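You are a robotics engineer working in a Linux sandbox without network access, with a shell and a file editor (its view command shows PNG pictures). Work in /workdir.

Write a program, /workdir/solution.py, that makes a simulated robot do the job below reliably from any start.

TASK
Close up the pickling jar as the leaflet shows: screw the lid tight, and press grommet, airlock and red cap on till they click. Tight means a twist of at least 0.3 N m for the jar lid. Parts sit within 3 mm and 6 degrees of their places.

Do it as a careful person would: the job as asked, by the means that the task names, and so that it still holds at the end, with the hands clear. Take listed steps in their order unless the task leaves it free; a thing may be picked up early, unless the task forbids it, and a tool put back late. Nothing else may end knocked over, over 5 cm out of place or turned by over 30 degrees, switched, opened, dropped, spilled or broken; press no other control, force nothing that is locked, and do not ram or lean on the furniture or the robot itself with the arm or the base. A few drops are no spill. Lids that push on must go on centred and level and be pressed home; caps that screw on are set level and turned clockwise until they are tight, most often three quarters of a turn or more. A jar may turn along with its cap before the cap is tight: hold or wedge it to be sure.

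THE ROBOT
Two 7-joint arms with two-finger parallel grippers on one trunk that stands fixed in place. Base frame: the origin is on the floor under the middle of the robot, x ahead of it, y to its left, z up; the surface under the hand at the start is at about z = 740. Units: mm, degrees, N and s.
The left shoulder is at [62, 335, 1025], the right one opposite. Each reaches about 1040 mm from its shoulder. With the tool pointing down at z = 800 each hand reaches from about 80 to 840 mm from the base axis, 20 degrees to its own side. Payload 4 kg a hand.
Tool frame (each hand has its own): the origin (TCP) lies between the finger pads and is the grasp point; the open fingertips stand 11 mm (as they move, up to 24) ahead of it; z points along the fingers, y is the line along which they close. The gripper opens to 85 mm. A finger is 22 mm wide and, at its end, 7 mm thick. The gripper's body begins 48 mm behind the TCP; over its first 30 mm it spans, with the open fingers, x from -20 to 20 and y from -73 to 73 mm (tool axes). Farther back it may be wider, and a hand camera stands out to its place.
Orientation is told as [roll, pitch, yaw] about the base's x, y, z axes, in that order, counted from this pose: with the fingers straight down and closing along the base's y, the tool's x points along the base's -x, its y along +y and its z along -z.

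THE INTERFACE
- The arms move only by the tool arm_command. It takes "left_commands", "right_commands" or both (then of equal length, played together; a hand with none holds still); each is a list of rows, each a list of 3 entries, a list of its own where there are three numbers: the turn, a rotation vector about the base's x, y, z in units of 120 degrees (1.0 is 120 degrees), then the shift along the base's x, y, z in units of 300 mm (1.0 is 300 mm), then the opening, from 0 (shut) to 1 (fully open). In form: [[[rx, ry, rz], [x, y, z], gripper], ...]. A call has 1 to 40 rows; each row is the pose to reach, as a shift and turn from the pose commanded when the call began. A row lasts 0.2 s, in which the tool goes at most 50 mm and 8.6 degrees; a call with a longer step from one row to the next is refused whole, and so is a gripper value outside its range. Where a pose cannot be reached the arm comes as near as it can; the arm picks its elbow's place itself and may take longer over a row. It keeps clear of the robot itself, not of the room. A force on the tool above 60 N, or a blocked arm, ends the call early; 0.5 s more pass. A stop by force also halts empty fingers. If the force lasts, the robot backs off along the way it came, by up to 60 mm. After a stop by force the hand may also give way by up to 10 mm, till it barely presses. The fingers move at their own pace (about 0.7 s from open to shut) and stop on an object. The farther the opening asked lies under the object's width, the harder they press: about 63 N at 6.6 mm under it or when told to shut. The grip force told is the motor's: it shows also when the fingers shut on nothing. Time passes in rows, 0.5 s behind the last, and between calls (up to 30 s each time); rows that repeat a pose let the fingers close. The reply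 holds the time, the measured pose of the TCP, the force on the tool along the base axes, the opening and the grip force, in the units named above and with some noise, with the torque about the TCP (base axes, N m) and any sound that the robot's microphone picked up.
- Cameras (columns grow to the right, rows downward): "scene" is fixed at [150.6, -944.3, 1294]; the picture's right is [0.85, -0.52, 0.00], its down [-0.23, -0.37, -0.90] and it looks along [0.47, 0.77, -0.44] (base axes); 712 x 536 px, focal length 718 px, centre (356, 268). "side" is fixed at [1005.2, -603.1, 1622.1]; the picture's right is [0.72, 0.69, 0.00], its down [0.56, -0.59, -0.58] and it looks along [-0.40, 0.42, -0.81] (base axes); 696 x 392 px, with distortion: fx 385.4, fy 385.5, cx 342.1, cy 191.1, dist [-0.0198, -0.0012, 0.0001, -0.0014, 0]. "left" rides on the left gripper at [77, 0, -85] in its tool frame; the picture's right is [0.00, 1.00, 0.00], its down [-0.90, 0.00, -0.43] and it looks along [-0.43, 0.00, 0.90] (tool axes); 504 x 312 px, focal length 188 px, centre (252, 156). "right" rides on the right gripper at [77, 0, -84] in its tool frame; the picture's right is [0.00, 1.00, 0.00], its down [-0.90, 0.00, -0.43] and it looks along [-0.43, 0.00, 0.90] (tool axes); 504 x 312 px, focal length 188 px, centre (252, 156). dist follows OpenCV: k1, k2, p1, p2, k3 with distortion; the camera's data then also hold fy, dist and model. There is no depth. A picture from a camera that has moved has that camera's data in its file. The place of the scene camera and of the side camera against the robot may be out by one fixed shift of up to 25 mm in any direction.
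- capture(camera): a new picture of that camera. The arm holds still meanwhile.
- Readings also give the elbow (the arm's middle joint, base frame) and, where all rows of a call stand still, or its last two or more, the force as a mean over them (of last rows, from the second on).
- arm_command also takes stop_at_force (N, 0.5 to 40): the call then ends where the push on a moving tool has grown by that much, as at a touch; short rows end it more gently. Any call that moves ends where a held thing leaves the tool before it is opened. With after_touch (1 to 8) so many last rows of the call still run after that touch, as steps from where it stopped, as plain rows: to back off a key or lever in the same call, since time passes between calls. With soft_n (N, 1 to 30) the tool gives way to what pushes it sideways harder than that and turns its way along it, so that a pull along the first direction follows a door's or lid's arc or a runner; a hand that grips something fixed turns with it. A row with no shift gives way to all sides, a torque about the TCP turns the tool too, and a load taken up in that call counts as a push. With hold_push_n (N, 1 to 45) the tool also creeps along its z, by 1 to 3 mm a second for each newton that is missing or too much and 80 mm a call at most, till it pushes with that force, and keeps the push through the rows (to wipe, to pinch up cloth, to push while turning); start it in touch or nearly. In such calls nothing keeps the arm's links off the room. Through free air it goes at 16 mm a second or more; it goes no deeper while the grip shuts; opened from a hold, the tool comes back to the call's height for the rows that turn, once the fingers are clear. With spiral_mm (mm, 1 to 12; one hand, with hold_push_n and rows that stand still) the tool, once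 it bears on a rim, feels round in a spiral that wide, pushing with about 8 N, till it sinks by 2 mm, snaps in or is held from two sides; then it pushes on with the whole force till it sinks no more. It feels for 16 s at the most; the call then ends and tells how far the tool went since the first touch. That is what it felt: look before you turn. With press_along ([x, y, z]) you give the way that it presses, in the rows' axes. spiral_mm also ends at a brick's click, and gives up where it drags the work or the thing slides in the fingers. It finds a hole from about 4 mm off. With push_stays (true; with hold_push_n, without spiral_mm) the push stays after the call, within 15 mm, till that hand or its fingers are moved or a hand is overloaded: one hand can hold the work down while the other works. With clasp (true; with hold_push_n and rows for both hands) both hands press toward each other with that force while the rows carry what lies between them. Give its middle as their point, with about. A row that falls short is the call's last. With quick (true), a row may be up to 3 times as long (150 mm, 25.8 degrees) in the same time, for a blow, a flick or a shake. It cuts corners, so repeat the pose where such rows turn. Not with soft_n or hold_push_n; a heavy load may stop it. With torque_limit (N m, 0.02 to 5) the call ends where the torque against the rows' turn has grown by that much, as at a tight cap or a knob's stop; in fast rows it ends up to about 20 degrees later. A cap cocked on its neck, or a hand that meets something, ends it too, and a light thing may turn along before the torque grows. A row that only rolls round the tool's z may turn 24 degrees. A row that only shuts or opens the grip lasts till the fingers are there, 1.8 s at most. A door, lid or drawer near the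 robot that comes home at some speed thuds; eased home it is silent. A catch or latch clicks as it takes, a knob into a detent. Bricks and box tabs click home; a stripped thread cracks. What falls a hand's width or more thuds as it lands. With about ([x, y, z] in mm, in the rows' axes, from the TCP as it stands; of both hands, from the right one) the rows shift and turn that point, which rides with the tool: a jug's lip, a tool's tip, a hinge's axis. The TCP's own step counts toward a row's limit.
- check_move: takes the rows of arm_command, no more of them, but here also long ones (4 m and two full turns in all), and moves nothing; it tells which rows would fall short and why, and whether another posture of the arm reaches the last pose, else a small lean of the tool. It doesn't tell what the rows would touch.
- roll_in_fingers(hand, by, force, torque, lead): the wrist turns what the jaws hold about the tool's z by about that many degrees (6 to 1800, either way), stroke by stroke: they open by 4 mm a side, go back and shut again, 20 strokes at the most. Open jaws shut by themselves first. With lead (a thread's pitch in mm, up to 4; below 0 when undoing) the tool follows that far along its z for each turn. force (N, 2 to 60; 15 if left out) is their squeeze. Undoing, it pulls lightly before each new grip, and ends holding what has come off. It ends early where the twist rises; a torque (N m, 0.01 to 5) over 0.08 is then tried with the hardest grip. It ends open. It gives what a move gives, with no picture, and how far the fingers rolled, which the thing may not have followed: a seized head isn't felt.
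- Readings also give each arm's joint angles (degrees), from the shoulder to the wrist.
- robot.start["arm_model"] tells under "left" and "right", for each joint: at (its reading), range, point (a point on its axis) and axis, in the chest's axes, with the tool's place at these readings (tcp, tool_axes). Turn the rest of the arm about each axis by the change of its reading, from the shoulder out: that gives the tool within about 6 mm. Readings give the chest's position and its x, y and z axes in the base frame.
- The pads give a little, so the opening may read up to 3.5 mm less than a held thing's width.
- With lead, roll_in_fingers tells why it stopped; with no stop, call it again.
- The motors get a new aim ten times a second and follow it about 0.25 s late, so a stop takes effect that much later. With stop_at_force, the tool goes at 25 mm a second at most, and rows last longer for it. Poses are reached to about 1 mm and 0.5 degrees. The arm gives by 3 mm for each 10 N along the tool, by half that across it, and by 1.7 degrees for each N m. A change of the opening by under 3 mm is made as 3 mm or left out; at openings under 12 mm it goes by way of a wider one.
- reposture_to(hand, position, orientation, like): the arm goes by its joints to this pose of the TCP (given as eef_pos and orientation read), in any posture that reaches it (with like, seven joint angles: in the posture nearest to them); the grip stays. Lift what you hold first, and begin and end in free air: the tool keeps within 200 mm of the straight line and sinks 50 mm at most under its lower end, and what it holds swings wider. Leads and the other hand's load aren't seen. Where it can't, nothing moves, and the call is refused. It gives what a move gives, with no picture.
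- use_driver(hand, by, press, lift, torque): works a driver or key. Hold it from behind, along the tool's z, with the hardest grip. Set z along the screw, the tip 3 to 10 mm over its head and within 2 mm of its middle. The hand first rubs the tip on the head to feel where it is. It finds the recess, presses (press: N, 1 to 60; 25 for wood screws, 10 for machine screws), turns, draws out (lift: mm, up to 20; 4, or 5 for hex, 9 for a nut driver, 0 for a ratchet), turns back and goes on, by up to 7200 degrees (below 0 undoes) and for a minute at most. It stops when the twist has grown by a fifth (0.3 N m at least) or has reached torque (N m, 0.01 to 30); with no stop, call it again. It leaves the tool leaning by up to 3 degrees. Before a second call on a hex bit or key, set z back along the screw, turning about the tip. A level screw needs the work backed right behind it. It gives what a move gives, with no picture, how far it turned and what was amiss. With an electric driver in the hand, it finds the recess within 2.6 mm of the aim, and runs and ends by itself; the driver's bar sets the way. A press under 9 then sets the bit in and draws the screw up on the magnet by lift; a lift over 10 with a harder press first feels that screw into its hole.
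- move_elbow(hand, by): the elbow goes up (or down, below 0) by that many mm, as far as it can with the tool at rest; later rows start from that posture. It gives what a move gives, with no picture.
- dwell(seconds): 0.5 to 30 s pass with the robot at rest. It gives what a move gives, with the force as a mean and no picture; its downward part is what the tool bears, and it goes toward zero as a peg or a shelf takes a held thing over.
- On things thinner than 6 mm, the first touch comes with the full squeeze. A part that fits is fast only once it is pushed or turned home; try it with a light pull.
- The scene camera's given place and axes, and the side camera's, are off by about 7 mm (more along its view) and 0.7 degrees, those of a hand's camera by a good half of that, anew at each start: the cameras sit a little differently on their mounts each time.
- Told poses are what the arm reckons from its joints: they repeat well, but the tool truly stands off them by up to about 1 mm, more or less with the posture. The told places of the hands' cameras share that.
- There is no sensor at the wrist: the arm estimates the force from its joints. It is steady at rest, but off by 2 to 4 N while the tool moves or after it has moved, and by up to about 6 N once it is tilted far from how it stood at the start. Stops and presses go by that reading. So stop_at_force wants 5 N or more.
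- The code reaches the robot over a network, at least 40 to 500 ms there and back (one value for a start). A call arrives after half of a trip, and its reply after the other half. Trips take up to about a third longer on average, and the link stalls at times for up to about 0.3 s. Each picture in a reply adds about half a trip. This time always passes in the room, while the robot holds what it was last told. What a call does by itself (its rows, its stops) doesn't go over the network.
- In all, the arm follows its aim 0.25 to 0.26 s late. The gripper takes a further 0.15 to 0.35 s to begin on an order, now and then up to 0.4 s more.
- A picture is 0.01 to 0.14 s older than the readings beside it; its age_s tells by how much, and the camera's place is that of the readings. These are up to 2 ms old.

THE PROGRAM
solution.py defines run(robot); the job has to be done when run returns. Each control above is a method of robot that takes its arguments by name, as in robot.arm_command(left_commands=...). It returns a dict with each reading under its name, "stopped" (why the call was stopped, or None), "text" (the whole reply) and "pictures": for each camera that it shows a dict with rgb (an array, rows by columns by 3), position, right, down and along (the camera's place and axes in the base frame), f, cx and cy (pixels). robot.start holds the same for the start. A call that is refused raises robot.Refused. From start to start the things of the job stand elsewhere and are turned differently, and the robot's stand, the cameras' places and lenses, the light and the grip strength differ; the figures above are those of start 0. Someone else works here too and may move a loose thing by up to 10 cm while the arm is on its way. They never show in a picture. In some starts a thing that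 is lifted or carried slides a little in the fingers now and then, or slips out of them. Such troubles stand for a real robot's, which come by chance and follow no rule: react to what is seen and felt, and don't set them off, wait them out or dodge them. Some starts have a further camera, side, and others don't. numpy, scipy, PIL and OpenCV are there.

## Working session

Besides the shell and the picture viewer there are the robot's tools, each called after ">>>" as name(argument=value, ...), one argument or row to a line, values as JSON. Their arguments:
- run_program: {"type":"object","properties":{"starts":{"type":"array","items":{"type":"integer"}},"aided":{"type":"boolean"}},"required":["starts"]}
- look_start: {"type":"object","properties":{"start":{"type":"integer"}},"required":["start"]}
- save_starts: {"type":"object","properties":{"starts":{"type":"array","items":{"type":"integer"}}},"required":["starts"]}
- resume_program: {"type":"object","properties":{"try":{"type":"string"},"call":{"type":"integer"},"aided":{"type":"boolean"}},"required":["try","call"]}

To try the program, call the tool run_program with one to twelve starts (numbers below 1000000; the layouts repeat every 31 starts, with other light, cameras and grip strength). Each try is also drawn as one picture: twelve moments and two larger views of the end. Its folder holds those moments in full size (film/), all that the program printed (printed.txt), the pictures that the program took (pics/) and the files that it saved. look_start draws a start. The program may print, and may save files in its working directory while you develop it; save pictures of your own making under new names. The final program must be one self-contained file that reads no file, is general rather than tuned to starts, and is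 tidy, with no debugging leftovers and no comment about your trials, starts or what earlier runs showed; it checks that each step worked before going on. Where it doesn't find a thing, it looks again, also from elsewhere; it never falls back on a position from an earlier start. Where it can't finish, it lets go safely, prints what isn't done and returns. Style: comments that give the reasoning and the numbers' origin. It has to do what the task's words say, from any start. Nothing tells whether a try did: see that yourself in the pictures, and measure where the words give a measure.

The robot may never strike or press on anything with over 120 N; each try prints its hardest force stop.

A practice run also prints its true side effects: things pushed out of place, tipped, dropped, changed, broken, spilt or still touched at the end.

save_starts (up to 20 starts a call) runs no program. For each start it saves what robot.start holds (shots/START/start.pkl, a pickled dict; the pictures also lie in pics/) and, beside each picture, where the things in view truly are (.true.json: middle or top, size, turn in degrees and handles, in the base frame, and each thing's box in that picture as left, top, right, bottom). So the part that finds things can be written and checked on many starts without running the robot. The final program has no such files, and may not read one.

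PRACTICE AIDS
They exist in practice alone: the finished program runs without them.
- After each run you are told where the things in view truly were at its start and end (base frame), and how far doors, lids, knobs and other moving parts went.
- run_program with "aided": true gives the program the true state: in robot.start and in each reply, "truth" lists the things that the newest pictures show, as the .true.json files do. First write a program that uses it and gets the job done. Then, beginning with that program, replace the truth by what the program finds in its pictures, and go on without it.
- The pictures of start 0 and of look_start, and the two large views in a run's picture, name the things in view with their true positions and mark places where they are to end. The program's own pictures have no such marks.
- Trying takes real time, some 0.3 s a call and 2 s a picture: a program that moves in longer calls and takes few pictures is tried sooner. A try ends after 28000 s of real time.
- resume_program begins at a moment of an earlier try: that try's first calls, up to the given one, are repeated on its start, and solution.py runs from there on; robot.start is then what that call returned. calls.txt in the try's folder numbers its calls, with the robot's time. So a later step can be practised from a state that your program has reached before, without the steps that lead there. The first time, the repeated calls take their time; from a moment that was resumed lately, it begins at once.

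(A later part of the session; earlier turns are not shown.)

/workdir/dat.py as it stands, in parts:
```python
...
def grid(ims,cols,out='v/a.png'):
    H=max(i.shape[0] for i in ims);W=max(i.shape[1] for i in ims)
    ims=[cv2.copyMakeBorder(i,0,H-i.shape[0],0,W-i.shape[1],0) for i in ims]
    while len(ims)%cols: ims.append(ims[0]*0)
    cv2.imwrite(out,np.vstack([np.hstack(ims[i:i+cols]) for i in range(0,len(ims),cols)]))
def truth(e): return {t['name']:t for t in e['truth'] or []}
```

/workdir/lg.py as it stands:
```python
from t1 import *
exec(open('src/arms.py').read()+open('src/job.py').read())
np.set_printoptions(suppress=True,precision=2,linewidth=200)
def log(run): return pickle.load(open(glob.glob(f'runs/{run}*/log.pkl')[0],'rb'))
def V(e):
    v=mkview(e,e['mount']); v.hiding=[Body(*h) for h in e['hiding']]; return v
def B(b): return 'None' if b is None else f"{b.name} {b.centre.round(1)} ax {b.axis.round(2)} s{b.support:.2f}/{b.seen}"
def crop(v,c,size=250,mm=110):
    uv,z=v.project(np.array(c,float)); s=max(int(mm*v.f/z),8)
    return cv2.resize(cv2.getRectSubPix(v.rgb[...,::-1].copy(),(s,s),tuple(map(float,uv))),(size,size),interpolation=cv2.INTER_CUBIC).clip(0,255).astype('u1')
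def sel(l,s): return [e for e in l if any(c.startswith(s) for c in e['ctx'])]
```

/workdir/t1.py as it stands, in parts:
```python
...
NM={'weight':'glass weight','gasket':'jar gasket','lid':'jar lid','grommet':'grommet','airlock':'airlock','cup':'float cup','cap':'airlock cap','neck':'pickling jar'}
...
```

>>> run_program(
  starts=[173,176,178,181,185,164,1024,1026,1028],
  aided=true,
)

```text
start 173: the program ran to its end; ended at 164 s after 90 calls; force stops 0; side effects: none; picture: runs/015_start173/film.png
truly, at the start (base frame, mm): glass weight middle [559.0, -128.0, 751.0], turned -14.0 degrees; jar gasket middle [630.0, 18.0, 750.0], turned -8.0 degrees; float cup middle [733.0, -460.0, 756.0], turned -27.0 degrees; jar lid middle [557.0, 270.0, 762.0], turned -90.0 degrees; grommet middle [632.0, -221.0, 756.0], turned 164.0 degrees; airlock middle [812.0, -344.0, 757.0], turned 6.0 degrees; airlock cap middle [785.0, -198.0, 746.0], turned -103.0 degrees; spout middle [576.0, -625.0, 801.0], turned -90.0 degrees; airlock board middle [607.0, -320.0, 757.0], turned -90.0 degrees; carbon cartridge middle [685.0, -595.0, 785.0], turned -90.0 degrees; lid board middle [635.0, 140.0, 744.0], turned -92.0 degrees; inlet elbow middle [589.0, -685.0, 766.0], turned -90.0 degrees; mineral cartridge middle [695.0, -665.0, 785.0], turned -90.0 degrees; pickling jar middle [700.0, -100.0, 797.0], turned -90.0 degrees
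truly, at the end (base frame, mm): glass weight middle [700.0, -99.0, 843.0], turned -18.0 degrees; jar gasket middle [662.0, -65.0, 813.0], turned 43.0 degrees; float cup middle [733.0, -460.0, 756.0], turned -27.0 degrees; jar lid middle [557.0, 270.0, 762.0], turned -90.0 degrees; grommet middle [632.0, -221.0, 756.0], turned 164.0 degrees; airlock middle [812.0, -344.0, 757.0], turned 6.0 degrees; airlock cap middle [785.0, -198.0, 746.0], turned -103.0 degrees; airlock board middle [607.0, -320.0, 757.0], turned -90.0 degrees; spout middle [576.0, -625.0, 801.0], turned -90.0 degrees; carbon cartridge middle [685.0, -595.0, 785.0], turned -90.0 degrees; lid board middle [635.0, 140.0, 744.0], turned -92.0 degrees; inlet elbow middle [589.0, -685.0, 766.0], turned -90.0 degrees; mineral cartridge middle [695.0, -665.0, 785.0], turned -90.0 degrees; fittings board middle [595.0, -710.0, 751.0], turned -90.0 degrees; pickling jar middle [699.0, -100.0, 797.0], turned -91.0 degrees; drain stopper middle [595.0, -740.0, 762.0], turned -90.0 degrees
gasket: it sits askew
gasket: the fingers closed to 38 mm without it
gasket: it moved while the hand was on its way
gasket: it moved while the hand was on its way
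gasket: it moved while the hand was on its way
gasket: it moved while the hand was on its way
Not done: gasket, lid, grommet, airlock, float cup, red cap

start 176: the program ran to its end; ended at 624 s after 310 calls; force stops 0; side effects: none; picture: runs/015_start176/film.png
truly, at the start (base frame, mm): glass weight middle [575.0, -200.0, 751.0], turned -176.0 degrees; jar gasket middle [665.0, 268.0, 753.0], turned -12.0 degrees; float cup middle [730.0, -11.0, 750.0], turned 124.0 degrees; jar lid middle [600.0, 30.0, 761.0], turned 110.0 degrees; grommet middle [726.0, -209.0, 748.0], turned -42.0 degrees; airlock middle [523.0, -307.0, 757.0], turned 158.0 degrees; airlock cap middle [636.0, -470.0, 753.0], turned -125.0 degrees; spout middle [576.0, -625.0, 801.0], turned -90.0 degrees; carbon cartridge middle [685.0, -595.0, 785.0], turned -90.0 degrees; inlet elbow middle [589.0, -685.0, 766.0], turned -90.0 degrees; airlock board middle [699.0, -377.0, 757.0], turned -93.0 degrees; mineral cartridge middle [695.0, -665.0, 785.0], turned -90.0 degrees; fittings board middle [595.0, -710.0, 751.0], turned -90.0 degrees; drain stopper middle [595.0, -740.0, 762.0], turned -90.0 degrees; sediment cartridge middle [685.0, -735.0, 785.0], turned -90.0 degrees; pickling jar middle [700.0, -100.0, 797.0], turned -90.0 degrees
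truly, at the end (base frame, mm): glass weight middle [700.0, -100.0, 843.0], turned -166.0 degrees; jar gasket middle [700.0, -100.0, 854.0], turned -50.0 degrees; float cup middle [703.0, -99.0, 914.0], turned -5.0 degrees; jar lid middle [700.0, -100.0, 860.0], turned 96.0 degrees; grommet middle [700.0, -100.0, 877.0], turned -68.0 degrees; airlock middle [700.0, -100.0, 901.0], turned -154.0 degrees; airlock cap middle [700.0, -100.0, 938.0], turned -82.0 degrees; spout middle [576.0, -625.0, 801.0], turned -90.0 degrees; airlock board middle [699.0, -377.0, 757.0], turned -93.0 degrees; carbon cartridge middle [685.0, -595.0, 785.0], turned -90.0 degrees; inlet elbow middle [589.0, -685.0, 766.0], turned -90.0 degrees; lid board middle [693.0, 166.0, 744.0], turned -86.0 degrees; mineral cartridge middle [695.0, -665.0, 785.0], turned -90.0 degrees; fittings board middle [595.0, -710.0, 751.0], turned -90.0 degrees; pickling jar middle [700.0, -100.0, 797.0], turned -93.0 degrees; drain stopper middle [595.0, -740.0, 762.0], turned -90.0 degrees
The jar is closed up.

start 178: the program ran to its end; ended at 531 s after 288 calls; force stops 0; side effects: none; picture: runs/015_start178/film.png
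truly, at the start (base frame, mm): glass weight middle [626.0, 193.0, 751.0], turned 14.0 degrees; jar gasket middle [795.0, -100.0, 745.0], turned -123.0 degrees; float cup middle [601.0, -184.0, 756.0], turned -147.0 degrees; jar lid middle [592.0, -33.0, 764.0], turned -76.0 degrees; grommet middle [639.0, -548.0, 748.0], turned 138.0 degrees; airlock middle [547.0, -301.0, 757.0], turned -168.0 degrees; airlock cap middle [746.0, -576.0, 746.0], turned 39.0 degrees; spout middle [576.0, -725.0, 801.0], turned -90.0 degrees; airlock board middle [684.0, -414.0, 757.0], turned -94.0 degrees; carbon cartridge middle [685.0, -695.0, 785.0], turned -90.0 degrees; inlet elbow middle [589.0, -785.0, 766.0], turned -90.0 degrees; mineral cartridge middle [695.0, -765.0, 785.0], turned -90.0 degrees; pickling jar middle [700.0, -200.0, 797.0], turned -90.0 degrees; fittings board middle [595.0, -810.0, 751.0], turned -90.0 degrees
truly, at the end (base frame, mm): glass weight middle [699.0, -200.0, 843.0], turned -7.0 degrees; jar gasket middle [700.0, -200.0, 854.0], turned -100.0 degrees; float cup middle [699.0, -199.0, 914.0], turned -148.0 degrees; jar lid middle [700.0, -200.0, 860.0], turned -95.0 degrees; grommet middle [700.0, -200.0, 877.0], turned -78.0 degrees; airlock middle [700.0, -200.0, 901.0], turned -152.0 degrees; airlock cap middle [700.0, -200.0, 938.0], turned 142.0 degrees; airlock board middle [684.0, -414.0, 757.0], turned -94.0 degrees; pickling jar middle [700.0, -200.0, 797.0], turned -94.0 degrees; spout middle [576.0, -725.0, 801.0], turned -90.0 degrees; carbon cartridge middle [685.0, -695.0, 785.0], turned -90.0 degrees
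grommet: a move of the right hand ended early (stopped in row 5 (right hand): the held thing left the tool; the commanded pose is now the measured one)
The jar is closed up.

start 181: the program ran to its end; ended at 409 s after 202 calls; force stops 0; side effects: none; picture: runs/015_start181/film.png
truly, at the start (base frame, mm): glass weight middle [760.0, 17.0, 759.0], turned 179.0 degrees; jar gasket middle [551.0, 6.0, 749.0], turned -70.0 degrees; float cup middle [573.0, -102.0, 756.0], turned 98.0 degrees; jar lid middle [725.0, 149.0, 765.0], turned 4.0 degrees; grommet middle [690.0, -357.0, 756.0], turned -125.0 degrees; airlock middle [752.0, -193.0, 757.0], turned -151.0 degrees; airlock cap middle [663.0, -450.0, 754.0], turned -11.0 degrees; spout middle [576.0, -625.0, 801.0], turned -90.0 degrees; airlock board middle [680.0, -364.0, 757.0], turned -101.0 degrees; carbon cartridge middle [685.0, -595.0, 785.0], turned -90.0 degrees; inlet elbow middle [589.0, -685.0, 766.0], turned -90.0 degrees; mineral cartridge middle [695.0, -665.0, 785.0], turned -90.0 degrees
truly, at the end (base frame, mm): glass weight middle [699.0, -101.0, 843.0], turned 160.0 degrees; jar gasket middle [686.0, -152.0, 791.0], turned 15.0 degrees; float cup middle [573.0, -102.0, 756.0], turned 98.0 degrees; jar lid middle [725.0, 149.0, 765.0], turned 4.0 degrees; grommet middle [690.0, -357.0, 756.0], turned -125.0 degrees; airlock middle [752.0, -193.0, 757.0], turned -151.0 degrees; airlock cap middle [663.0, -450.0, 754.0], turned -11.0 degrees; spout middle [576.0, -625.0, 801.0], turned -90.0 degrees; airlock board middle [680.0, -364.0, 757.0], turned -101.0 degrees; carbon cartridge middle [685.0, -595.0, 785.0], turned -90.0 degrees; inlet elbow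 middle [589.0, -685.0, 766.0], turned -90.0 degrees; lid board middle [672.0, 119.0, 744.0], turned -93.0 degrees; mineral cartridge middle [695.0, -665.0, 785.0], turned -90.0 degrees; fittings board middle [595.0, -710.0, 751.0], turned -90.0 degrees; pickling jar middle [699.0, -100.0, 797.0], turned -90.0 degrees; drain stopper middle [595.0, -740.0, 762.0], turned -90.0 degrees
gasket: it slipped out of the fingers
gasket: it slipped out of the fingers
gasket: it slipped out of the fingers
gasket: it slipped out of the fingers
gasket: the fingers closed to 38 mm without it
gasket: it is nowhere to be seen
Not done: gasket, lid, grommet, airlock, float cup, red cap

start 185: the program ran to its end; ended at 723 s after 331 calls; force stops 0; side effects: none; picture: runs/015_start185/film.png
truly, at the start (base frame, mm): glass weight middle [586.0, -197.0, 751.0], turned -20.0 degrees; jar gasket middle [666.0, 107.0, 753.0], turned 165.0 degrees; float cup middle [536.0, -339.0, 750.0], turned -98.0 degrees; jar lid middle [573.0, -109.0, 757.0], turned -166.0 degrees; grommet middle [547.0, -317.0, 750.0], turned 48.0 degrees; airlock middle [753.0, -244.0, 757.0], turned -93.0 degrees; airlock cap middle [612.0, -413.0, 754.0], turned 142.0 degrees; spout middle [576.0, -675.0, 801.0], turned -90.0 degrees; pickling jar middle [700.0, -150.0, 797.0], turned -90.0 degrees; airlock board middle [635.0, -401.0, 757.0], turned -97.0 degrees; lid board middle [676.0, 56.0, 744.0], turned -90.0 degrees; carbon cartridge middle [685.0, -645.0, 785.0], turned -90.0 degrees; inlet elbow middle [589.0, -735.0, 766.0], turned -90.0 degrees; mineral cartridge middle [695.0, -715.0, 785.0], turned -90.0 degrees; fittings board middle [595.0, -760.0, 751.0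], turned -90.0 degrees; drain stopper middle [595.0, -790.0, 762.0], turned -90.0 degrees
truly, at the end (base frame, mm): glass weight middle [700.0, -149.0, 843.0], turned -10.0 degrees; jar gasket middle [700.0, -150.0, 854.0], turned 159.0 degrees; float cup middle [700.0, -151.0, 914.0], turned 123.0 degrees; jar lid middle [700.0, -150.0, 860.0], turned -179.0 degrees; grommet middle [700.0, -150.0, 877.0], turned 147.0 degrees; airlock middle [700.0, -150.0, 901.0], turned -122.0 degrees; airlock cap middle [700.0, -150.0, 938.0], turned -175.0 degrees; airlock board middle [635.0, -401.0, 757.0], turned -97.0 degrees; spout middle [576.0, -675.0, 801.0], turned -90.0 degrees; pickling jar middle [700.0, -150.0, 797.0], turned -94.0 degrees; carbon cartridge middle [685.0, -645.0, 785.0], turned -90.0 degrees; inlet elbow middle [589.0, -735.0, 766.0], turned -90.0 degrees
grommet: the float cup had to be moved first
airlock: a move of the right hand ended early (stopped in row 3 (right hand): the held thing left the tool; the commanded pose is now the measured one)
float cup: no grip on it can be reached
float cup: no grip on it can be reached
The jar is closed up.

start 164: the program ran to its end; ended at 575 s after 306 calls; force stops 0; side effects: none; picture: runs/015_start164/film.png
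truly, at the start (base frame, mm): glass weight middle [762.0, 186.0, 759.0], turned 147.0 degrees; jar gasket middle [642.0, 180.0, 753.0], turned -104.0 degrees; float cup middle [594.0, -106.0, 756.0], turned -144.0 degrees; jar lid middle [568.0, -24.0, 761.0], turned 164.0 degrees; grommet middle [607.0, -152.0, 748.0], turned 143.0 degrees; airlock middle [511.0, -532.0, 757.0], turned 2.0 degrees; airlock cap middle [561.0, -220.0, 746.0], turned 152.0 degrees; pickling jar middle [700.0, -150.0, 797.0], turned -90.0 degrees; airlock board middle [669.0, -430.0, 757.0], turned -100.0 degrees; lid board middle [674.0, 97.0, 744.0], turned -86.0 degrees
truly, at the end (base frame, mm): glass weight middle [699.0, -149.0, 843.0], turned 106.0 degrees; jar gasket middle [700.0, -151.0, 854.0], turned -124.0 degrees; float cup middle [699.0, -152.0, 914.0], turned -143.0 degrees; jar lid middle [700.0, -150.0, 860.0], turned 153.0 degrees; grommet middle [700.0, -150.0, 877.0], turned 167.0 degrees; airlock middle [700.0, -150.0, 901.0], turned 24.0 degrees; airlock cap middle [700.0, -150.0, 938.0], turned 164.0 degrees; airlock board middle [669.0, -430.0, 757.0], turned -100.0 degrees; spout middle [576.0, -675.0, 801.0], turned -90.0 degrees; pickling jar middle [700.0, -150.0, 797.0], turned -94.0 degrees; carbon cartridge middle [685.0, -645.0, 785.0], turned -90.0 degrees; inlet elbow middle [589.0, -735.0, 766.0], turned -90.0 degrees; lid board middle [674.0, 97.0, 744.0], turned -86.0 degrees
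gasket: it slipped out of the fingers
The jar is closed up.

start 1024: the program ran to its end; ended at 1570 s after 912 calls; force stops 0; side effects: none; picture: runs/015_start1024/film.png
truly, at the start (base frame, mm): glass weight middle [532.0, 157.0, 751.0], turned -56.0 degrees; jar gasket middle [541.0, -40.0, 745.0], turned -4.0 degrees; float cup middle [568.0, -144.0, 756.0], turned 54.0 degrees; jar lid middle [759.0, -6.0, 761.0], turned 98.0 degrees; grommet middle [592.0, -481.0, 748.0], turned 172.0 degrees; airlock middle [779.0, -408.0, 760.0], turned -52.0 degrees; airlock cap middle [574.0, -340.0, 752.0], turned 149.0 degrees; airlock board middle [670.0, -330.0, 757.0], turned -90.0 degrees; spout middle [576.0, -625.0, 801.0], turned -90.0 degrees; pickling jar middle [700.0, -100.0, 797.0], turned -90.0 degrees
truly, at the end (base frame, mm): glass weight middle [700.0, -101.0, 843.0], turned -77.0 degrees; jar gasket middle [700.0, -100.0, 854.0], turned 155.0 degrees; float cup middle [698.0, -99.0, 914.0], turned 65.0 degrees; jar lid middle [700.0, -100.0, 860.0], turned 111.0 degrees; grommet middle [700.0, -100.0, 877.0], turned -148.0 degrees; airlock middle [700.0, -100.0, 901.0], turned 167.0 degrees; airlock cap middle [541.0, -40.0, 745.0], turned 66.0 degrees; spout middle [576.0, -625.0, 801.0], turned -90.0 degrees; airlock board middle [674.0, -336.0, 757.0], turned -90.0 degrees; carbon cartridge middle [685.0, -595.0, 785.0], turned -90.0 degrees; inlet elbow middle [589.0, -685.0, 766.0], turned -90.0 degrees; lid board middle [670.0, 130.0, 744.0], turned -90.0 degrees; mineral cartridge middle [695.0, -665.0, 785.0], turned -90.0 degrees; fittings board middle [595.0, -710.0, 751.0], turned -90.0 degrees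; pickling jar middle [700.0, -100.0, 797.0], turned -93.0 degrees; drain stopper middle [595.0, -740.0, 762.0], turned -90.0 degrees
gasket: a move of the right hand ended early (stopped in row 10 (right hand): the held thing left the tool; the commanded pose is now the measured one)
gasket: a move of the left hand ended early (stopped in row 5 (left hand): the held thing left the tool; the commanded pose is now the measured one)
red cap: it does not go in
red cap: it does not go in
red cap: it does not go in
red cap: it does not go in
red cap: it does not go in
red cap: it does not go in
Not done: red cap

start 1026: the program ran to its end; ended at 476 s after 226 calls; force stops 0; side effects: none; picture: runs/015_start1026/film.png
truly, at the start (base frame, mm): glass weight middle [657.0, 287.0, 751.0], turned -120.0 degrees; jar gasket middle [590.0, 133.0, 753.0], turned -88.0 degrees; float cup middle [599.0, -127.0, 756.0], turned 35.0 degrees; jar lid middle [584.0, -26.0, 757.0], turned -33.0 degrees; grommet middle [645.0, -464.0, 756.0], turned 135.0 degrees; airlock middle [583.0, -383.0, 765.0], turned -163.0 degrees; airlock cap middle [715.0, -299.0, 754.0], turned -50.0 degrees; spout middle [576.0, -625.0, 801.0], turned -90.0 degrees; airlock board middle [649.0, -364.0, 757.0], turned -108.0 degrees; carbon cartridge middle [685.0, -595.0, 785.0], turned -90.0 degrees; inlet elbow middle [589.0, -685.0, 766.0], turned -90.0 degrees; lid board middle [659.0, 116.0, 744.0], turned -97.0 degrees; mineral cartridge middle [695.0, -665.0, 785.0], turned -90.0 degrees; pickling jar middle [700.0, -100.0, 797.0], turned -90.0 degrees; fittings board middle [595.0, -710.0, 751.0], turned -90.0 degrees
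truly, at the end (base frame, mm): glass weight middle [700.0, -99.0, 843.0], turned -155.0 degrees; jar gasket middle [700.0, -99.0, 854.0], turned -105.0 degrees; float cup middle [584.0, -27.0, 774.0], turned -145.0 degrees; jar lid middle [584.0, -28.0, 757.0], turned -65.0 degrees; grommet middle [645.0, -464.0, 756.0], turned 135.0 degrees; airlock middle [583.0, -383.0, 765.0], turned -163.0 degrees; airlock cap middle [715.0, -299.0, 754.0], turned -50.0 degrees; airlock board middle [649.0, -364.0, 757.0], turned -108.0 degrees; spout middle [576.0, -625.0, 801.0], turned -90.0 degrees; carbon cartridge middle [685.0, -595.0, 785.0], turned -90.0 degrees; inlet elbow middle [589.0, -685.0, 766.0], turned -90.0 degrees; lid board middle [659.0, 116.0, 744.0], turned -97.0 degrees; mineral cartridge middle [695.0, -665.0, 785.0], turned -90.0 degrees; fittings board middle [595.0, -710.0, 751.0], turned -90.0 degrees; pickling jar middle [699.0, -100.0, 797.0], turned -90.0 degrees; drain stopper middle [595.0, -740.0, 762.0], turned -90.0 degrees
lid: it is not where it was seen
lid: it is not where it was seen
lid: it is not where it was seen
lid: it is not where it was seen
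lid: it is not where it was seen
lid: it is not where it was seen
Not done: lid, grommet, airlock, float cup, red cap

start 1028: the program ran to its end; ended at 1195 s after 750 calls; force stops 0; side effects: none; picture: runs/015_start1028/film.png
truly, at the start (base frame, mm): glass weight middle [760.0, 30.0, 759.0], turned -101.0 degrees; jar gasket middle [589.0, 129.0, 753.0], turned 147.0 degrees; float cup middle [694.0, -482.0, 756.0], turned 81.0 degrees; jar lid middle [709.0, 150.0, 765.0], turned 168.0 degrees; grommet middle [599.0, -9.0, 756.0], turned 147.0 degrees; airlock middle [663.0, -298.0, 765.0], turned 148.0 degrees; airlock cap middle [649.0, -369.0, 754.0], turned 152.0 degrees; airlock board middle [648.0, -289.0, 757.0], turned -104.0 degrees
truly, at the end (base frame, mm): glass weight middle [699.0, -99.0, 843.0], turned -93.0 degrees; jar gasket middle [701.0, -100.0, 854.0], turned 125.0 degrees; float cup middle [699.0, -101.0, 914.0], turned 123.0 degrees; jar lid middle [700.0, -100.0, 860.0], turned 138.0 degrees; grommet middle [700.0, -100.0, 877.0], turned 138.0 degrees; airlock middle [700.0, -100.0, 901.0], turned -164.0 degrees; airlock cap middle [588.0, 129.0, 753.0], turned 105.0 degrees; airlock board middle [649.0, -289.0, 757.0], turned -104.0 degrees; spout middle [576.0, -625.0, 801.0], turned -90.0 degrees; carbon cartridge middle [685.0, -595.0, 785.0], turned -90.0 degrees; inlet elbow middle [589.0, -685.0, 766.0], turned -90.0 degrees; mineral cartridge middle [695.0, -665.0, 785.0], turned -90.0 degrees; fittings board middle [595.0, -710.0, 751.0], turned -90.0 degrees; lid board middle [670.0, 109.0, 744.0], turned -82.0 degrees; pickling jar middle [700.0, -100.0, 797.0], turned -94.0 degrees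; drain stopper middle [595.0, -740.0, 762.0], turned -90.0 degrees
red cap: it does not go in
red cap: it does not go in
red cap: it moved while the hand was on its way
red cap: it does not go in
red cap: it does not go in
red cap: it does not go in
Not done: red cap
```

```bash
cd /workdir; cat > sg.sh <<'E'
#!/bin/bash
# sg.sh run from-regex to-regex [maxlines] : compact log segment
sed -n "/$2/,/$3/p" runs/$1*/dbg.txt | sed -E "s/ Tz [-0-9.]+//; s/#[0-9]+ +//; s/ q \[[^]]*\]//; s/\{'stopped': 'stopped in row ([0-9]+) \([a-z ]*\): the ([a-z]+ [a-z]+).*/STOP \1 \2/; s/ tool \[/ t[/" | grep -v "${X:-line_up}" | cut -c1-${W:-140} | head -${4:-60}
E
chmod +x sg.sh; ./sg.sh 015_start173 '===== gasket' cpu 200 | tail -n +8 | head -36; echo; ./sg.sh 015_start181 '===== gasket' cpu 200 | tail -n +8| head -44
```

```text
101s . r 2 [618.6,5.5,809.1] [-14.0,9.9,175.1] F [1.4,-1.8,0.9] w 72.3 0.0 
103s . r 9 [626.8,14.7,769.8] [-14.0,9.8,175.1] F [0.0,-0.1,0.7] w 72.3 0.1 
105s . r 1 [626.8,14.7,770.3] [-14.0,9.9,175.6] F [-0.6,0.1,2.2] w 39.7 3.4 
105s take True w 39.7 f 3.4 [-2.2,0.0,20.8]
108s . r 12 [658.0,-121.8,905.7] [0.4,9.9,-152.0] F [0.3,-0.8,-0.4] w 39.2 2.2 
113s . l 22 [645.3,-6.8,850.1] [0.3,84.8,120.6] F [3.7,0.4,-0.9] w 85.1 0.0 
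113s refit 2 gasket [659.7,-120.8,883.7] tilt 0.7 sup 0.59/216 ERR [-1.3,0.2,-0.3] ttilt 3 t[-1.8,-0.0,21.9] 10.5
116s . r 7 [697.1,-100.3,890.9] [0.0,10.7,-152.1] F [-0.3,-0.7,0.9] w 39.2 2.3 
116s refit 2 gasket [699.4,-99.1,869.8] tilt 0.8 sup 0.63/217 ERR [-0.6,0.9,-0.2] ttilt 3 t[-1.3,-0.0,21.2] 9.9
118s . r 2 [697.0,-100.2,886.5] [-0.3,10.0,-152.1] F [-1.1,-1.0,0.8] w 39.2 2.1 
119s . r 2 [696.9,-101.1,885.6] [-0.1,9.6,-152.1] F [-0.8,0.0,0.1] w 39.2 2.2 
121s . r 5 [697.8,-99.9,878.4] [0.2,10.2,-151.5] F [1.5,1.3,1.6] w 44.5 0.7 STOP 5 held thing
121s set_in gasket gap 3.3 F [1.5,1.3,1.6]
124s . r 1 [696.6,-96.4,880.6] [0.0,10.3,-151.2] F [-0.3,-0.5,1.2] w 70.1 0.0 
126s . r 5 [691.9,-103.3,931.6] [0.0,10.2,-151.7] F [-0.4,-1.3,-0.4] w 70.1 0.0 
126s inspect False gasket [704.1,-94.8,857.8] tilt 19.8 sup 0.65/140 ERR [-0.9,1.2,-0.2] ttilt 20 off [5.1,4.7,3.8]
126s -- lift_off
126s grasp right cost 11.0 slant 10 lean 10 twist -143 open 72 w 58
133s . r 25 [696.6,-106.4,929.9] [0.2,-10.1,57.7] F [0.3,0.7,0.0] w 72.8 0.1 
134s . r 2 [696.6,-108.0,920.3] [0.2,-10.9,57.2] F [-1.5,-0.9,-0.4] w 72.8 0.0 
137s . r 9 [701.2,-99.7,880.8] [0.2,-10.9,57.2] F [-0.6,-0.1,2.0] w 72.8 0.1 
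138s . r 1 [701.7,-99.9,882.8] [0.2,-11.0,57.2] F [-0.1,-0.3,1.1] w 38.1 0.2 
140s . r 1 [701.2,-99.5,881.8] [0.3,-11.0,57.2] F [-1.1,-0.5,1.5] w 70.1 0.3 
142s . r 5 [696.3,-109.3,935.7] [0.2,-11.0,57.2] F [0.5,-0.1,1.6] w 70.1 0.0 
142s TROUBLE in close_on the fingers closed to 38 mm without it 
142s -- lift_off
142s grasp right cost 11.0 slant 10 lean 10 twist -143 open 72 w 58
144s . r 6 [696.4,-105.8,930.0] [-0.2,-10.0,57.8] F [-0.1,-1.5,1.9] w 72.8 0.1 
144s TROUBLE in take it moved while the hand was on its way 
144s -- lift_off
144s grasp right cost 11.0 slant 10 lean 10 twist -143 open 72 w 58
147s . r 6 [696.5,-107.1,930.0] [-0.2,-10.0,57.3] F [-0.4,-1.0,0.5] w 72.8 0.0 
147s TROUBLE in take it moved while the hand was on its way 
147s -- lift_off
147s grasp right cost 11.0 slant 10 lean 10 twist -143 open 72 w 58
150s . r 6 [696.6,-107.1,929.9] [0.4,-9.5,57.2] F [-0.8,-1.1,-0.1] w 72.8 0.1 

96s . r 9 [529.9,-5.4,816.1] [-0.2,20.7,-150.6] F [0.4,-0.9,-0.9] w 72.3 0.1 
97s . r 2 [532.9,-3.4,805.9] [0.4,20.7,-150.4] F [0.1,-1.5,-0.3] w 72.3 0.1 
99s . r 8 [545.5,3.1,769.9] [0.4,21.1,-150.3] F [-0.3,0.1,-0.4] w 72.3 0.2 
101s . r 1 [545.6,2.9,770.3] [0.3,21.2,-150.3] F [-0.8,1.4,1.4] w 37.1 3.3 
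101s take True w 37.1 f 3.3 [-2.3,-0.0,21.8]
104s . r 13 [657.3,-121.9,906.1] [0.0,10.2,-151.9] F [0.4,-2.5,-1.1] w 36.8 0.2 {'heard': 'thud'}
104s HEARD thud F [0.4,-2.5,-1.1]
110s . l 22 [645.7,-6.5,851.1] [-1.7,84.8,118.2] F [-0.2,2.1,3.2] w 85.1 0.1 
110s TROUBLE in refit it slipped out of the fingers 
111s . r 1 [657.4,-122.1,906.0] [0.0,10.2,-151.9] F [0.0,-2.1,-0.3] w 70.1 0.1 
113s . r 5 [652.1,-124.7,960.6] [0.0,10.2,-151.9] F [-1.0,-1.1,-0.8] w 70.1 0.1 
113s -- retrieve
116s . r 8 [699.1,-100.3,919.9] [-0.1,0.1,-159.8] F [-0.7,-1.0,-0.5] w 49.9 0.1 
116s inspect False gasket [699.4,-99.9,867.9] tilt 0.2 sup 0.00/293 ERR [148.4,-105.9,118.9] ttilt 11 off [0.3,0.0,14.8]
116s -- survey
119s . r 11 [559.6,-239.8,984.9] [0.1,24.8,-179.8] F [-0.6,-1.5,-0.9] w 49.9 0.0 
122s . r 11 [559.8,-460.1,984.9] [-0.3,25.3,179.7] F [-0.3,-1.7,-0.3] w 49.9 0.1 
124s . r 9 [450.3,-385.1,980.1] [-0.1,24.9,179.8] F [-0.4,-1.4,-0.8] w 49.9 0.0 
129s . l 22 [559.6,-20.4,984.6] [-0.1,25.0,-179.9] F [-0.3,1.7,-0.6] w 85.1 0.1 
132s . l 11 [559.8,200.2,984.6] [0.0,25.3,-180.0] F [-0.2,1.4,0.7] w 85.1 0.1 
135s . l 11 [450.1,385.3,980.7] [-0.1,24.9,179.8] F [-0.1,1.8,0.5] w 85.1 0.1 
143s . l 0 [449.9,385.8,979.8] [-0.1,0.1,-179.8] F [0.7,0.6,0.7] w 85.1 0.0 
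143s -- untwist left
143s found neck [699.1,-99.9,842.6] tilt 0.0 sup 0.00/0 ERR [0.1,0.1,-0.4] ttilt 0
143s found gasket [522.5,25.8,744.1] tilt 179.6 sup 0.53/152 ERR [-28.5,19.8,-4.9] ttilt 11
147s . l 13 [544.3,166.7,827.5] [0.1,10.0,145.9] F [0.4,1.8,-0.4] w 85.1 0.1 
150s . l 12 [400.4,-47.8,828.3] [0.1,9.9,145.9] F [0.9,0.7,0.9] w 85.1 0.0 
150s located left 2 gasket [523.4,25.7,744.6] tilt 179.7 sup 0.54/212 ERR [-27.6,19.7,-4.4] ttilt 11 
150s grasp left cost 3.8 slant 10 lean 10 twist 4 open 72 w 58
154s . l 9 [514.3,31.1,814.2] [0.0,9.9,150.4] F [-0.9,0.1,0.3] w 72.0 0.1 
155s . l 2 [516.3,29.9,805.1] [0.0,10.0,149.9] F [-0.3,0.2,0.5] w 72.0 0.2 
157s . l 9 [521.5,26.8,765.2] [0.0,9.9,149.9] F [-0.8,1.7,0.9] w 72.0 0.0 
159s . l 1 [521.5,26.4,767.4] [0.0,10.0,149.9] F [-0.8,1.1,2.6] w 38.7 1.6 
159s take True w 38.7 f 1.6 [-2.0,-0.0,22.8]
159s -- hand_over
164s . l 24 [589.8,23.4,993.7] [179.8,84.8,-90.1] F [1.6,0.6,2.0] w 38.1 0.1 
170s . r 23 [590.2,-75.1,1030.5] [0.0,39.9,-90.3] F [0.3,-0.6,1.8] w 84.8 0.0 
170s TROUBLE in refit it slipped out of the fingers 
172s . l 1 [589.8,23.4,993.6] [179.7,84.8,-90.2] F [1.3,0.4,2.6] w 70.1 0.1 
173s . l 5 [589.6,73.9,1014.4] [179.9,84.8,-90.0] F [1.1,0.3,2.7] w 70.1 0.0 
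173s -- retrieve
173s -- survey
178s . r 22 [659.9,-239.7,985.3] [0.2,14.8,-179.5] F [-0.6,-0.6,1.9] w 84.8 0.0 
181s . r 11 [660.0,-460.5,984.8] [0.0,15.2,-179.9] F [-1.9,-0.2,-0.3] w 84.8 0.0 
```

```bash
cd /workdir; for s in 181 164 178 185 1024; do echo "== $s"; grep -v '  \. \|line_up' runs/015_start$s/dbg.txt | grep -E 'take True|TROUBLE|thud|located . *gasket' | sed -E 's/#[0-9]+ +//' | grep -B2 -E 'slipped|left the tool|thud|without' | cut -c1-110; grep 'left the tool' runs/015_start$s/dbg.txt | grep '  \. ' | sed -E "s/ Tz [-0-9.]+//; s/#[0-9]+ +//; s/ q \[[^]]*\]//; s/\{'stopped': 'stopped in row ([0-9]+).*/STOP \1/"; done
```

```text
== 181
58s take True w 15.7 f 33.4 [-6.2,-0.0,25.6]
101s take True w 37.1 f 3.3 [-2.3,-0.0,21.8]
104s HEARD thud F [0.4,-2.5,-1.1]
110s TROUBLE in refit it slipped out of the fingers 
159s take True w 38.7 f 1.6 [-2.0,-0.0,22.8]
170s TROUBLE in refit it slipped out of the fingers 
212s take True w 38.7 f 1.6 [-2.5,-0.0,22.5]
223s TROUBLE in refit it slipped out of the fingers 
268s take True w 36.8 f 2.7 [-2.9,-0.0,22.6]
278s TROUBLE in refit it slipped out of the fingers 
320s take True w 39.0 f 1.7 [-2.1,0.0,22.5]
347s TROUBLE in close_on the fingers closed to 38 mm without it 
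354s HEARD thud F [-2.2,-1.3,-0.4]
343s . r 1 [589.0,-25.0,994.9] [-95.2,-0.9,169.8] F [1.4,-0.5,1.7] w 38.1 0.0 STOP 1
== 164
63s take True w 15.6 f 44.6 [-7.6,-0.0,26.1]
111s take True w 37.2 f 2.7 [-3.9,-0.0,22.7]
130s TROUBLE in set_in it slipped out of the fingers 
== 178
144s take True w 37.5 f 58.6 [-3.3,0.0,28.2]
243s take True w 13.2 f 2.5 [-3.1,0.0,26.7]
244s TROUBLE in hand_over a move of the right hand ended early (stopped in row 5 (right hand): the held thing 
244s . r 30 [634.0,-500.8,792.9] [0.6,5.9,-176.6] F [0.2,0.0,0.0] w 13.2 2.9 STOP 5
== 185
364s take True w 20.1 f 2.1 [-10.8,0.0,25.3]
467s take True w 32.9 f 38.8 [-7.7,-0.0,22.2]
522s TROUBLE in press_on a move of the right hand ended early (stopped in row 3 (right hand): the held thing l
522s . r 3 [698.4,-150.2,991.1] [0.0,3.2,-163.5] F [-1.4,2.3,-0.5] w 18.3 0.0 STOP 3
== 1024
232s take True w 15.7 f 42.7 [-1.4,-0.0,24.5]
277s take True w 49.9 f 42.4 [-2.0,-0.0,21.9]
280s TROUBLE in hand_over a move of the right hand ended early (stopped in row 10 (right hand): the held thing
322s take True w 50.9 f 43.1 [-1.4,0.0,22.2]
324s TROUBLE in hand_over a move of the left hand ended early (stopped in row 5 (left hand): the held thing le
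88s . l 1 [588.4,22.3,994.0] [96.0,-0.9,-170.3] F [1.8,-0.9,5.7] w 38.1 3.5 STOP 1
280s . r 24 [556.0,-34.6,852.2] [-22.2,33.8,-133.9] F [-2.0,1.2,2.1] w 35.5 0.1 STOP 10
324s . l 24 [553.9,-4.1,797.0] [3.5,0.4,130.7] F [-0.1,0.4,-0.3] w 38.1 0.0 STOP 5
365s . l 1 [551.2,-5.9,776.6] [-4.4,-7.2,135.7] F [-1.1,0.1,6.3] w 37.1 4.0 STOP 1
390s . l 1 [590.1,23.6,995.6] [-178.9,85.1,-89.1] F [1.5,-1.1,5.2] w 47.7 0.1 STOP 1
```

```bash
cd /workdir; grep -n -i -B1 -A8 'wall' e4.py | cut -c1-200 | head -40; ls runs | grep 008; for d in runs/008*/; do grep -i -m6 'gasket' $d/dbg.txt | cut -c1-200; done
```

```text
26-    viewer('right',910)
27:    wall=var in(0,1)
28:    R=ori(180,22,0); g.g['left']=.3 if wall else .85
29:    off=np.array([0,25.,0])*wall; W=7 if wall else 50
30-    c=find('left','jar gasket',R,W)
31-    at('left',c+off+R[:,0]*3+2*Z,R,W,4,step=25)
32:    for w in ([0] if wall else [56,52,48] if var==2 else [52,44,38]): g.grip('left',w)
33-    g.cap('left','gasket held'); g.by('left',170*Z)
34-    R=ori(145,22,-35); off=rv([0,0,-35])@off+R[:,0]*3
35-    at('left',J+off+900*Z,R,W,4); g.cap('right','gasket over'); g.cap('left','gasket over'); g.tr('jar gasket')
36-    at('left',J+off+870*Z,R,W,4); g.by('left',-30*Z,stop_at_force=6); g.cap('right','gasket in'); g.cap('left','gasket in'); g.tr('jar gasket')
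37:    g.grip('left',18 if wall else 66); at('left',J+915*Z,R,W,4); g.cap('right','gasket done'); g.cap('left','gasket done'); g.tr('jar gasket')
38-    # lid
39-    R=ori(180,20,0); g.g['left']=.75
40-    c=find('left','jar lid',R,38); at('left',c+12*Z,R,38,7,step=25); g.grip('left',0); g.by('left',170*Z)
41-    R=ori(145,20,-35); at('left',J+915*Z,R,38,7); g.cap('right','lid over'); g.cap('left','lid over'); g.tr('jar lid')
42-    at('left',J+895*Z,R,38,7); g.by('left',-40*Z,stop_at_force=8); g.cap('right','lid in'); g.tr('jar lid')
43-    g.grip('left',60); g.by('left',40*Z); g.cap('left','lid set'); g.tr('jar lid')
44-    g.play({'left':g.rows('left',np.array([520,200,980.]),ori(150,30,-30)),'right':g.rows('right',np.array([600,-250,950.]),ori(180))})
45-    c=C('jar lid'); g.g['right']=.7; R=ori(330 if var%2 else 200); at('right',J+(c[2]+50)*Z,R,38,7); viewer('left',950); at('right',J+(c[2]+12)*Z,R,38,7,step=20); g.cap('left','lid before')
008_start2
008_start33
008_start64
008_start95
   TRUE jar gasket ([702.0, -100.0, 900.0], 3, 170.0, [892.0, 907.0])
   TRUE jar gasket ([702.0, -100.0, 860.0], 3, 170.0, [852.0, 867.0])
   TRUE jar gasket ([702.0, -100.0, 857.0], 5, 169.0, [849.0, 865.0])
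   TRUE jar gasket ([700.0, -99.0, 854.0], 0, 167.0, [849.0, 859.0])
   TRUE jar gasket ([701.0, -99.0, 901.0], 9, 170.0, [889.0, 912.0])
   TRUE jar gasket ([701.0, -100.0, 858.0], 9, 169.0, [847.0, 870.0])
   TRUE jar gasket ([700.0, -100.0, 854.0], 0, 170.0, [849.0, 859.0])
   TRUE jar gasket ([701.0, -99.0, 854.0], 0, 169.0, [849.0, 859.0])
   TRUE jar gasket ([701.0, -100.0, 897.0], 0, 170.0, [892.0, 902.0])
   TRUE jar gasket ([700.0, -100.0, 854.0], 0, 170.0, [849.0, 859.0])
   TRUE jar gasket ([699.0, -100.0, 854.0], 0, 175.0, [849.0, 859.0])
   TRUE jar gasket ([700.0, -100.0, 854.0], 0, 176.0, [849.0, 859.0])
```

```bash
cd /workdir; X='line_up\| \. ' ./sg.sh 015_start185 '===== cup' '===== cap' 24;  X='line_up\| \. ' ./sg.sh 015_start1026 'flip lid' '===== weight' 30 | grep -v refit; cat > p2.py <<'E'
from lg import *
ims=[]
for run,name,ctx in (('015_start1024','cap','locate cap'),('015_start1028','cap','locate cap'),('015_start1028','weight','locate weight')):
    es=sel(log(run),ctx)[:6]
    ims+=[crop(V(e),truth(e)[NM[name]]['centre'],150,70) for e in es]; print([truth(e)[NM[name]]['tilt'] for e in es])
    while len(ims)%10: ims.append(ims[0]*0)
es=sel(log('015_start1024'),'set_in cap')[:4]; ims[6:10]=[crop(V(e),truth(e)[NM['cap']]['centre'],150,70) for e in es]
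es=sel(log('015_start176'),'set_in cap')[:4]; ims[16:20]=[crop(V(e),truth(e)[NM['cap']]['centre'],150,70) for e in es]
es=sel(log('015_start1026'),'locate lid')[2:6]; ims[26:30]=[crop(V(e),truth(e)[NM['lid']]['centre'],150,110) for e in es]
grid(ims,10)
E
python p2.py
```

```text
522s ===== cup
542s located left 2 cup [548.4,55.3,750.1] tilt 94.0 sup 0.71/71 ERR [-0.6,0.3,0.1] ttilt 89 open 0.10
542s grasp left cost 4.5 slant 80 lean 10 twist -10 open 35 w 21
556s take False w 35.3 f 0.1 
556s TROUBLE in choose no grip on it can be reached 
567s located left 2 cup [548.8,55.6,749.1] tilt 88.5 sup 0.71/75 ERR [-0.2,0.6,-0.9] ttilt 89 open 0.08
567s grasp left cost 4.5 slant 80 lean 10 twist -11 open 35 w 21
580s take False w 35.6 f 0.1 
580s TROUBLE in choose no grip on it can be reached 
591s located left 2 cup [548.7,55.4,748.9] tilt 88.3 sup 0.71/73 ERR [-0.3,0.4,-1.1] ttilt 89 open 0.08
591s grasp left cost 4.4 slant 90 lean 0 twist -12 open 35 w 21
604s take True w 21.1 f 18.5 [-19.2,0.0,22.5]
615s refit 2 cup [659.7,-121.4,973.8] tilt 0.5 sup 0.50/67 ERR [0.7,-0.4,-1.2] ttilt 2 t[-18.9,-0.0,21.5] 90.0
618s refit 2 cup [698.8,-150.3,965.3] tilt 0.8 sup 0.62/72 ERR [-0.2,-0.3,-0.7] ttilt 2 t[-18.4,-0.0,21.1] 89.2
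628s set_in cup gap 20.4 F [1.1,1.1,2.7]
639s inspect True lid [699.6,-149.7,859.8] tilt 0.0 sup 0.77/45 ERR [-0.4,0.3,-0.2] ttilt 0 off [-0.0,0.0,-53.5]
639s ===== cap
42s == flip lid
52s located right 2 lid [583.5,-27.0,756.5] tilt 0.1 sup 0.64/188 ERR [-0.5,-1.0,-0.5] ttilt 0 
52s grasp right cost 2.2 slant 10 lean 10 twist -1 open 52 w 38
62s take True w 37.6 f 62.1 [-2.4,-0.0,28.7]
62s -- hand_over
72s grasp left cost 2.2 slant 10 lean 94 twist 42 open 81 w 67
84s take True w 66.9 f 60.3 [-3.1,-0.0,21.4]
94s -- put_down left
106s == flip cup
118s located right 2 cup [598.1,-127.7,755.7] tilt 0.7 sup 0.65/66 ERR [-0.9,-0.7,-0.3] ttilt 0 open 0.32
118s grasp right cost 3.1 slant 10 lean 10 twist -6 open 35 w 21
127s take True w 20.9 f 17.6 [-3.3,-0.0,31.3]
127s -- hand_over
138s grasp left cost 2.9 slant 10 lean 98 twist 42 open 35 w 21
151s take True w 20.0 f 17.9 [-2.3,-0.0,30.7]
164s -- untwist right
164s -- put_down left
175s -- survey
198s -- untwist left
198s found neck [699.0,-100.3,841.6] tilt 0.0 sup 0.00/0 ERR [-1.0,-0.3,-1.4] ttilt 0
198s found weight [655.4,286.9,751.3] tilt 2.7 sup 0.69/60 ERR [-1.6,-0.1,0.3] ttilt 0
198s found gasket [588.6,133.6,752.3] tilt 1.4 sup 0.70/176 ERR [-1.4,0.6,-0.7] ttilt 0
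198s found lid [861.8,-57.4,747.4] tilt 168.5 sup 0.31/78 ERR [277.8,-29.4,-9.6] ttilt 180
198s found grommet [643.9,-464.2,755.8] tilt 7.9 sup 0.60/41 ERR [-1.1,-0.2,-0.2] ttilt 0
198s found airlock [581.8,-383.0,764.6] tilt 86.6 sup 0.51/149 ERR [-1.2,0.0,-0.4] ttilt 90
198s found cup [583.0,-27.3,774.3] tilt 177.3 sup 0.52/66 ERR [-1.0,-0.3,0.3] ttilt 180
198s found cap [713.9,-298.9,752.7] tilt 0.7 sup 0.68/79 ERR [-1.1,0.1,-1.3] ttilt 0
198s ===== weight
[20, 20, 180, 180, 180, 180]
[0, 0, 180, 180, 180, 180]
[0, 0, 0, 0]
```

View /workdir/v/a.png

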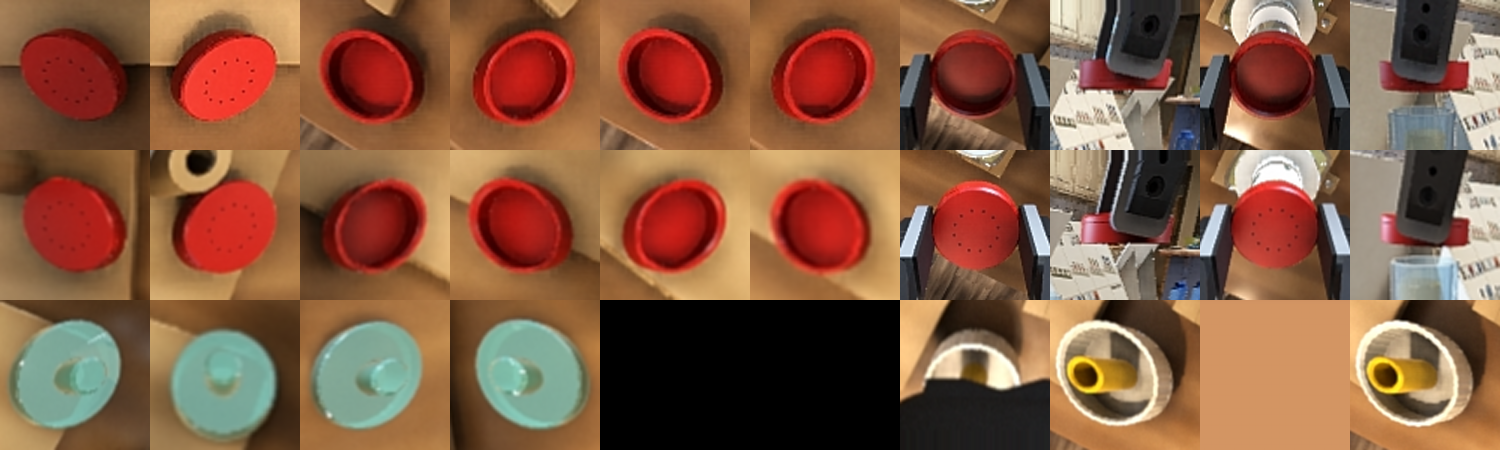

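```bash
cd /workdir; X='line_up\| \. ' ./sg.sh 015_start1028 'flip weight' '===== weight' 12 | cut -c1-120; ./sg.sh 015_start185 '542s grasp' 'TROUBLE' | tail -6; grep -B1 -A1 'gasket held' runs/008_start2/dbg.txt runs/008_start33/dbg.txt -h | cut -c1-200; grep -h ' w [0-9.]* ' runs/008_start2/dbg.txt | awk '{for(i=1;i<NF;i++) if($i=="w") printf "%s/%s ",$(i+1),$(i+2)}' | cut -c1-300
```

```text
107s == flip weight
120s located right 2 weight [760.0,30.3,758.4] tilt 3.8 sup 0.63/96 ERR [-0.0,0.3,-0.6] ttilt 0 
120s grasp right cost 4.4 slant 30 lean 30 twist -13 open 29.5 w 15.5
130s take True w 16.1 f 50.5 [-6.7,0.0,25.7]
130s -- hand_over
142s refit 2 weight [590.5,-0.5,1049.7] tilt 68.9 sup 0.57/106 ERR [0.5,-0.5,0.7] ttilt 75 t[-6.5,-0.0,25.9] 35.9
142s grasp left cost 4.4 slant 10 lean 111 twist 45 open 63 w 49
158s TROUBLE in close_on the fingers closed to 0 mm without it 
158s -- put_down right
177s -- survey
195s found neck [699.2,-99.9,842.8] tilt 0.0 sup 0.00/0 ERR [-0.8,0.1,-0.2] ttilt 0
195s found weight [570.8,-420.3,753.8] tilt 0.2 sup 0.00/0 ERR [0.8,-1.3,2.8] ttilt 0
85.1/[-5.3, 85.1/[-6.9, 85.1/0.1 25.2/0.0 25.2/0.1 25.2/0.2 11.1/43.0 11.1/42.9 11.1/42.3 11.1/42.6 11.1/43.0 18.1/0.1 18.1/0.1 64.0/0.0 64.0/0.0 64.0/0.1 38.1/42.5 38.1/42.6 38.1/43.2 38.1/42.9 38.1/42.7 60.7/0.0 60.7/0.0 60.7/0.0 85.1/0.1 59.2/0.0 60.7/0.0 59.2/0.0 54.4/[19.0, 54.0/[19.7, 59.9/0.1
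```

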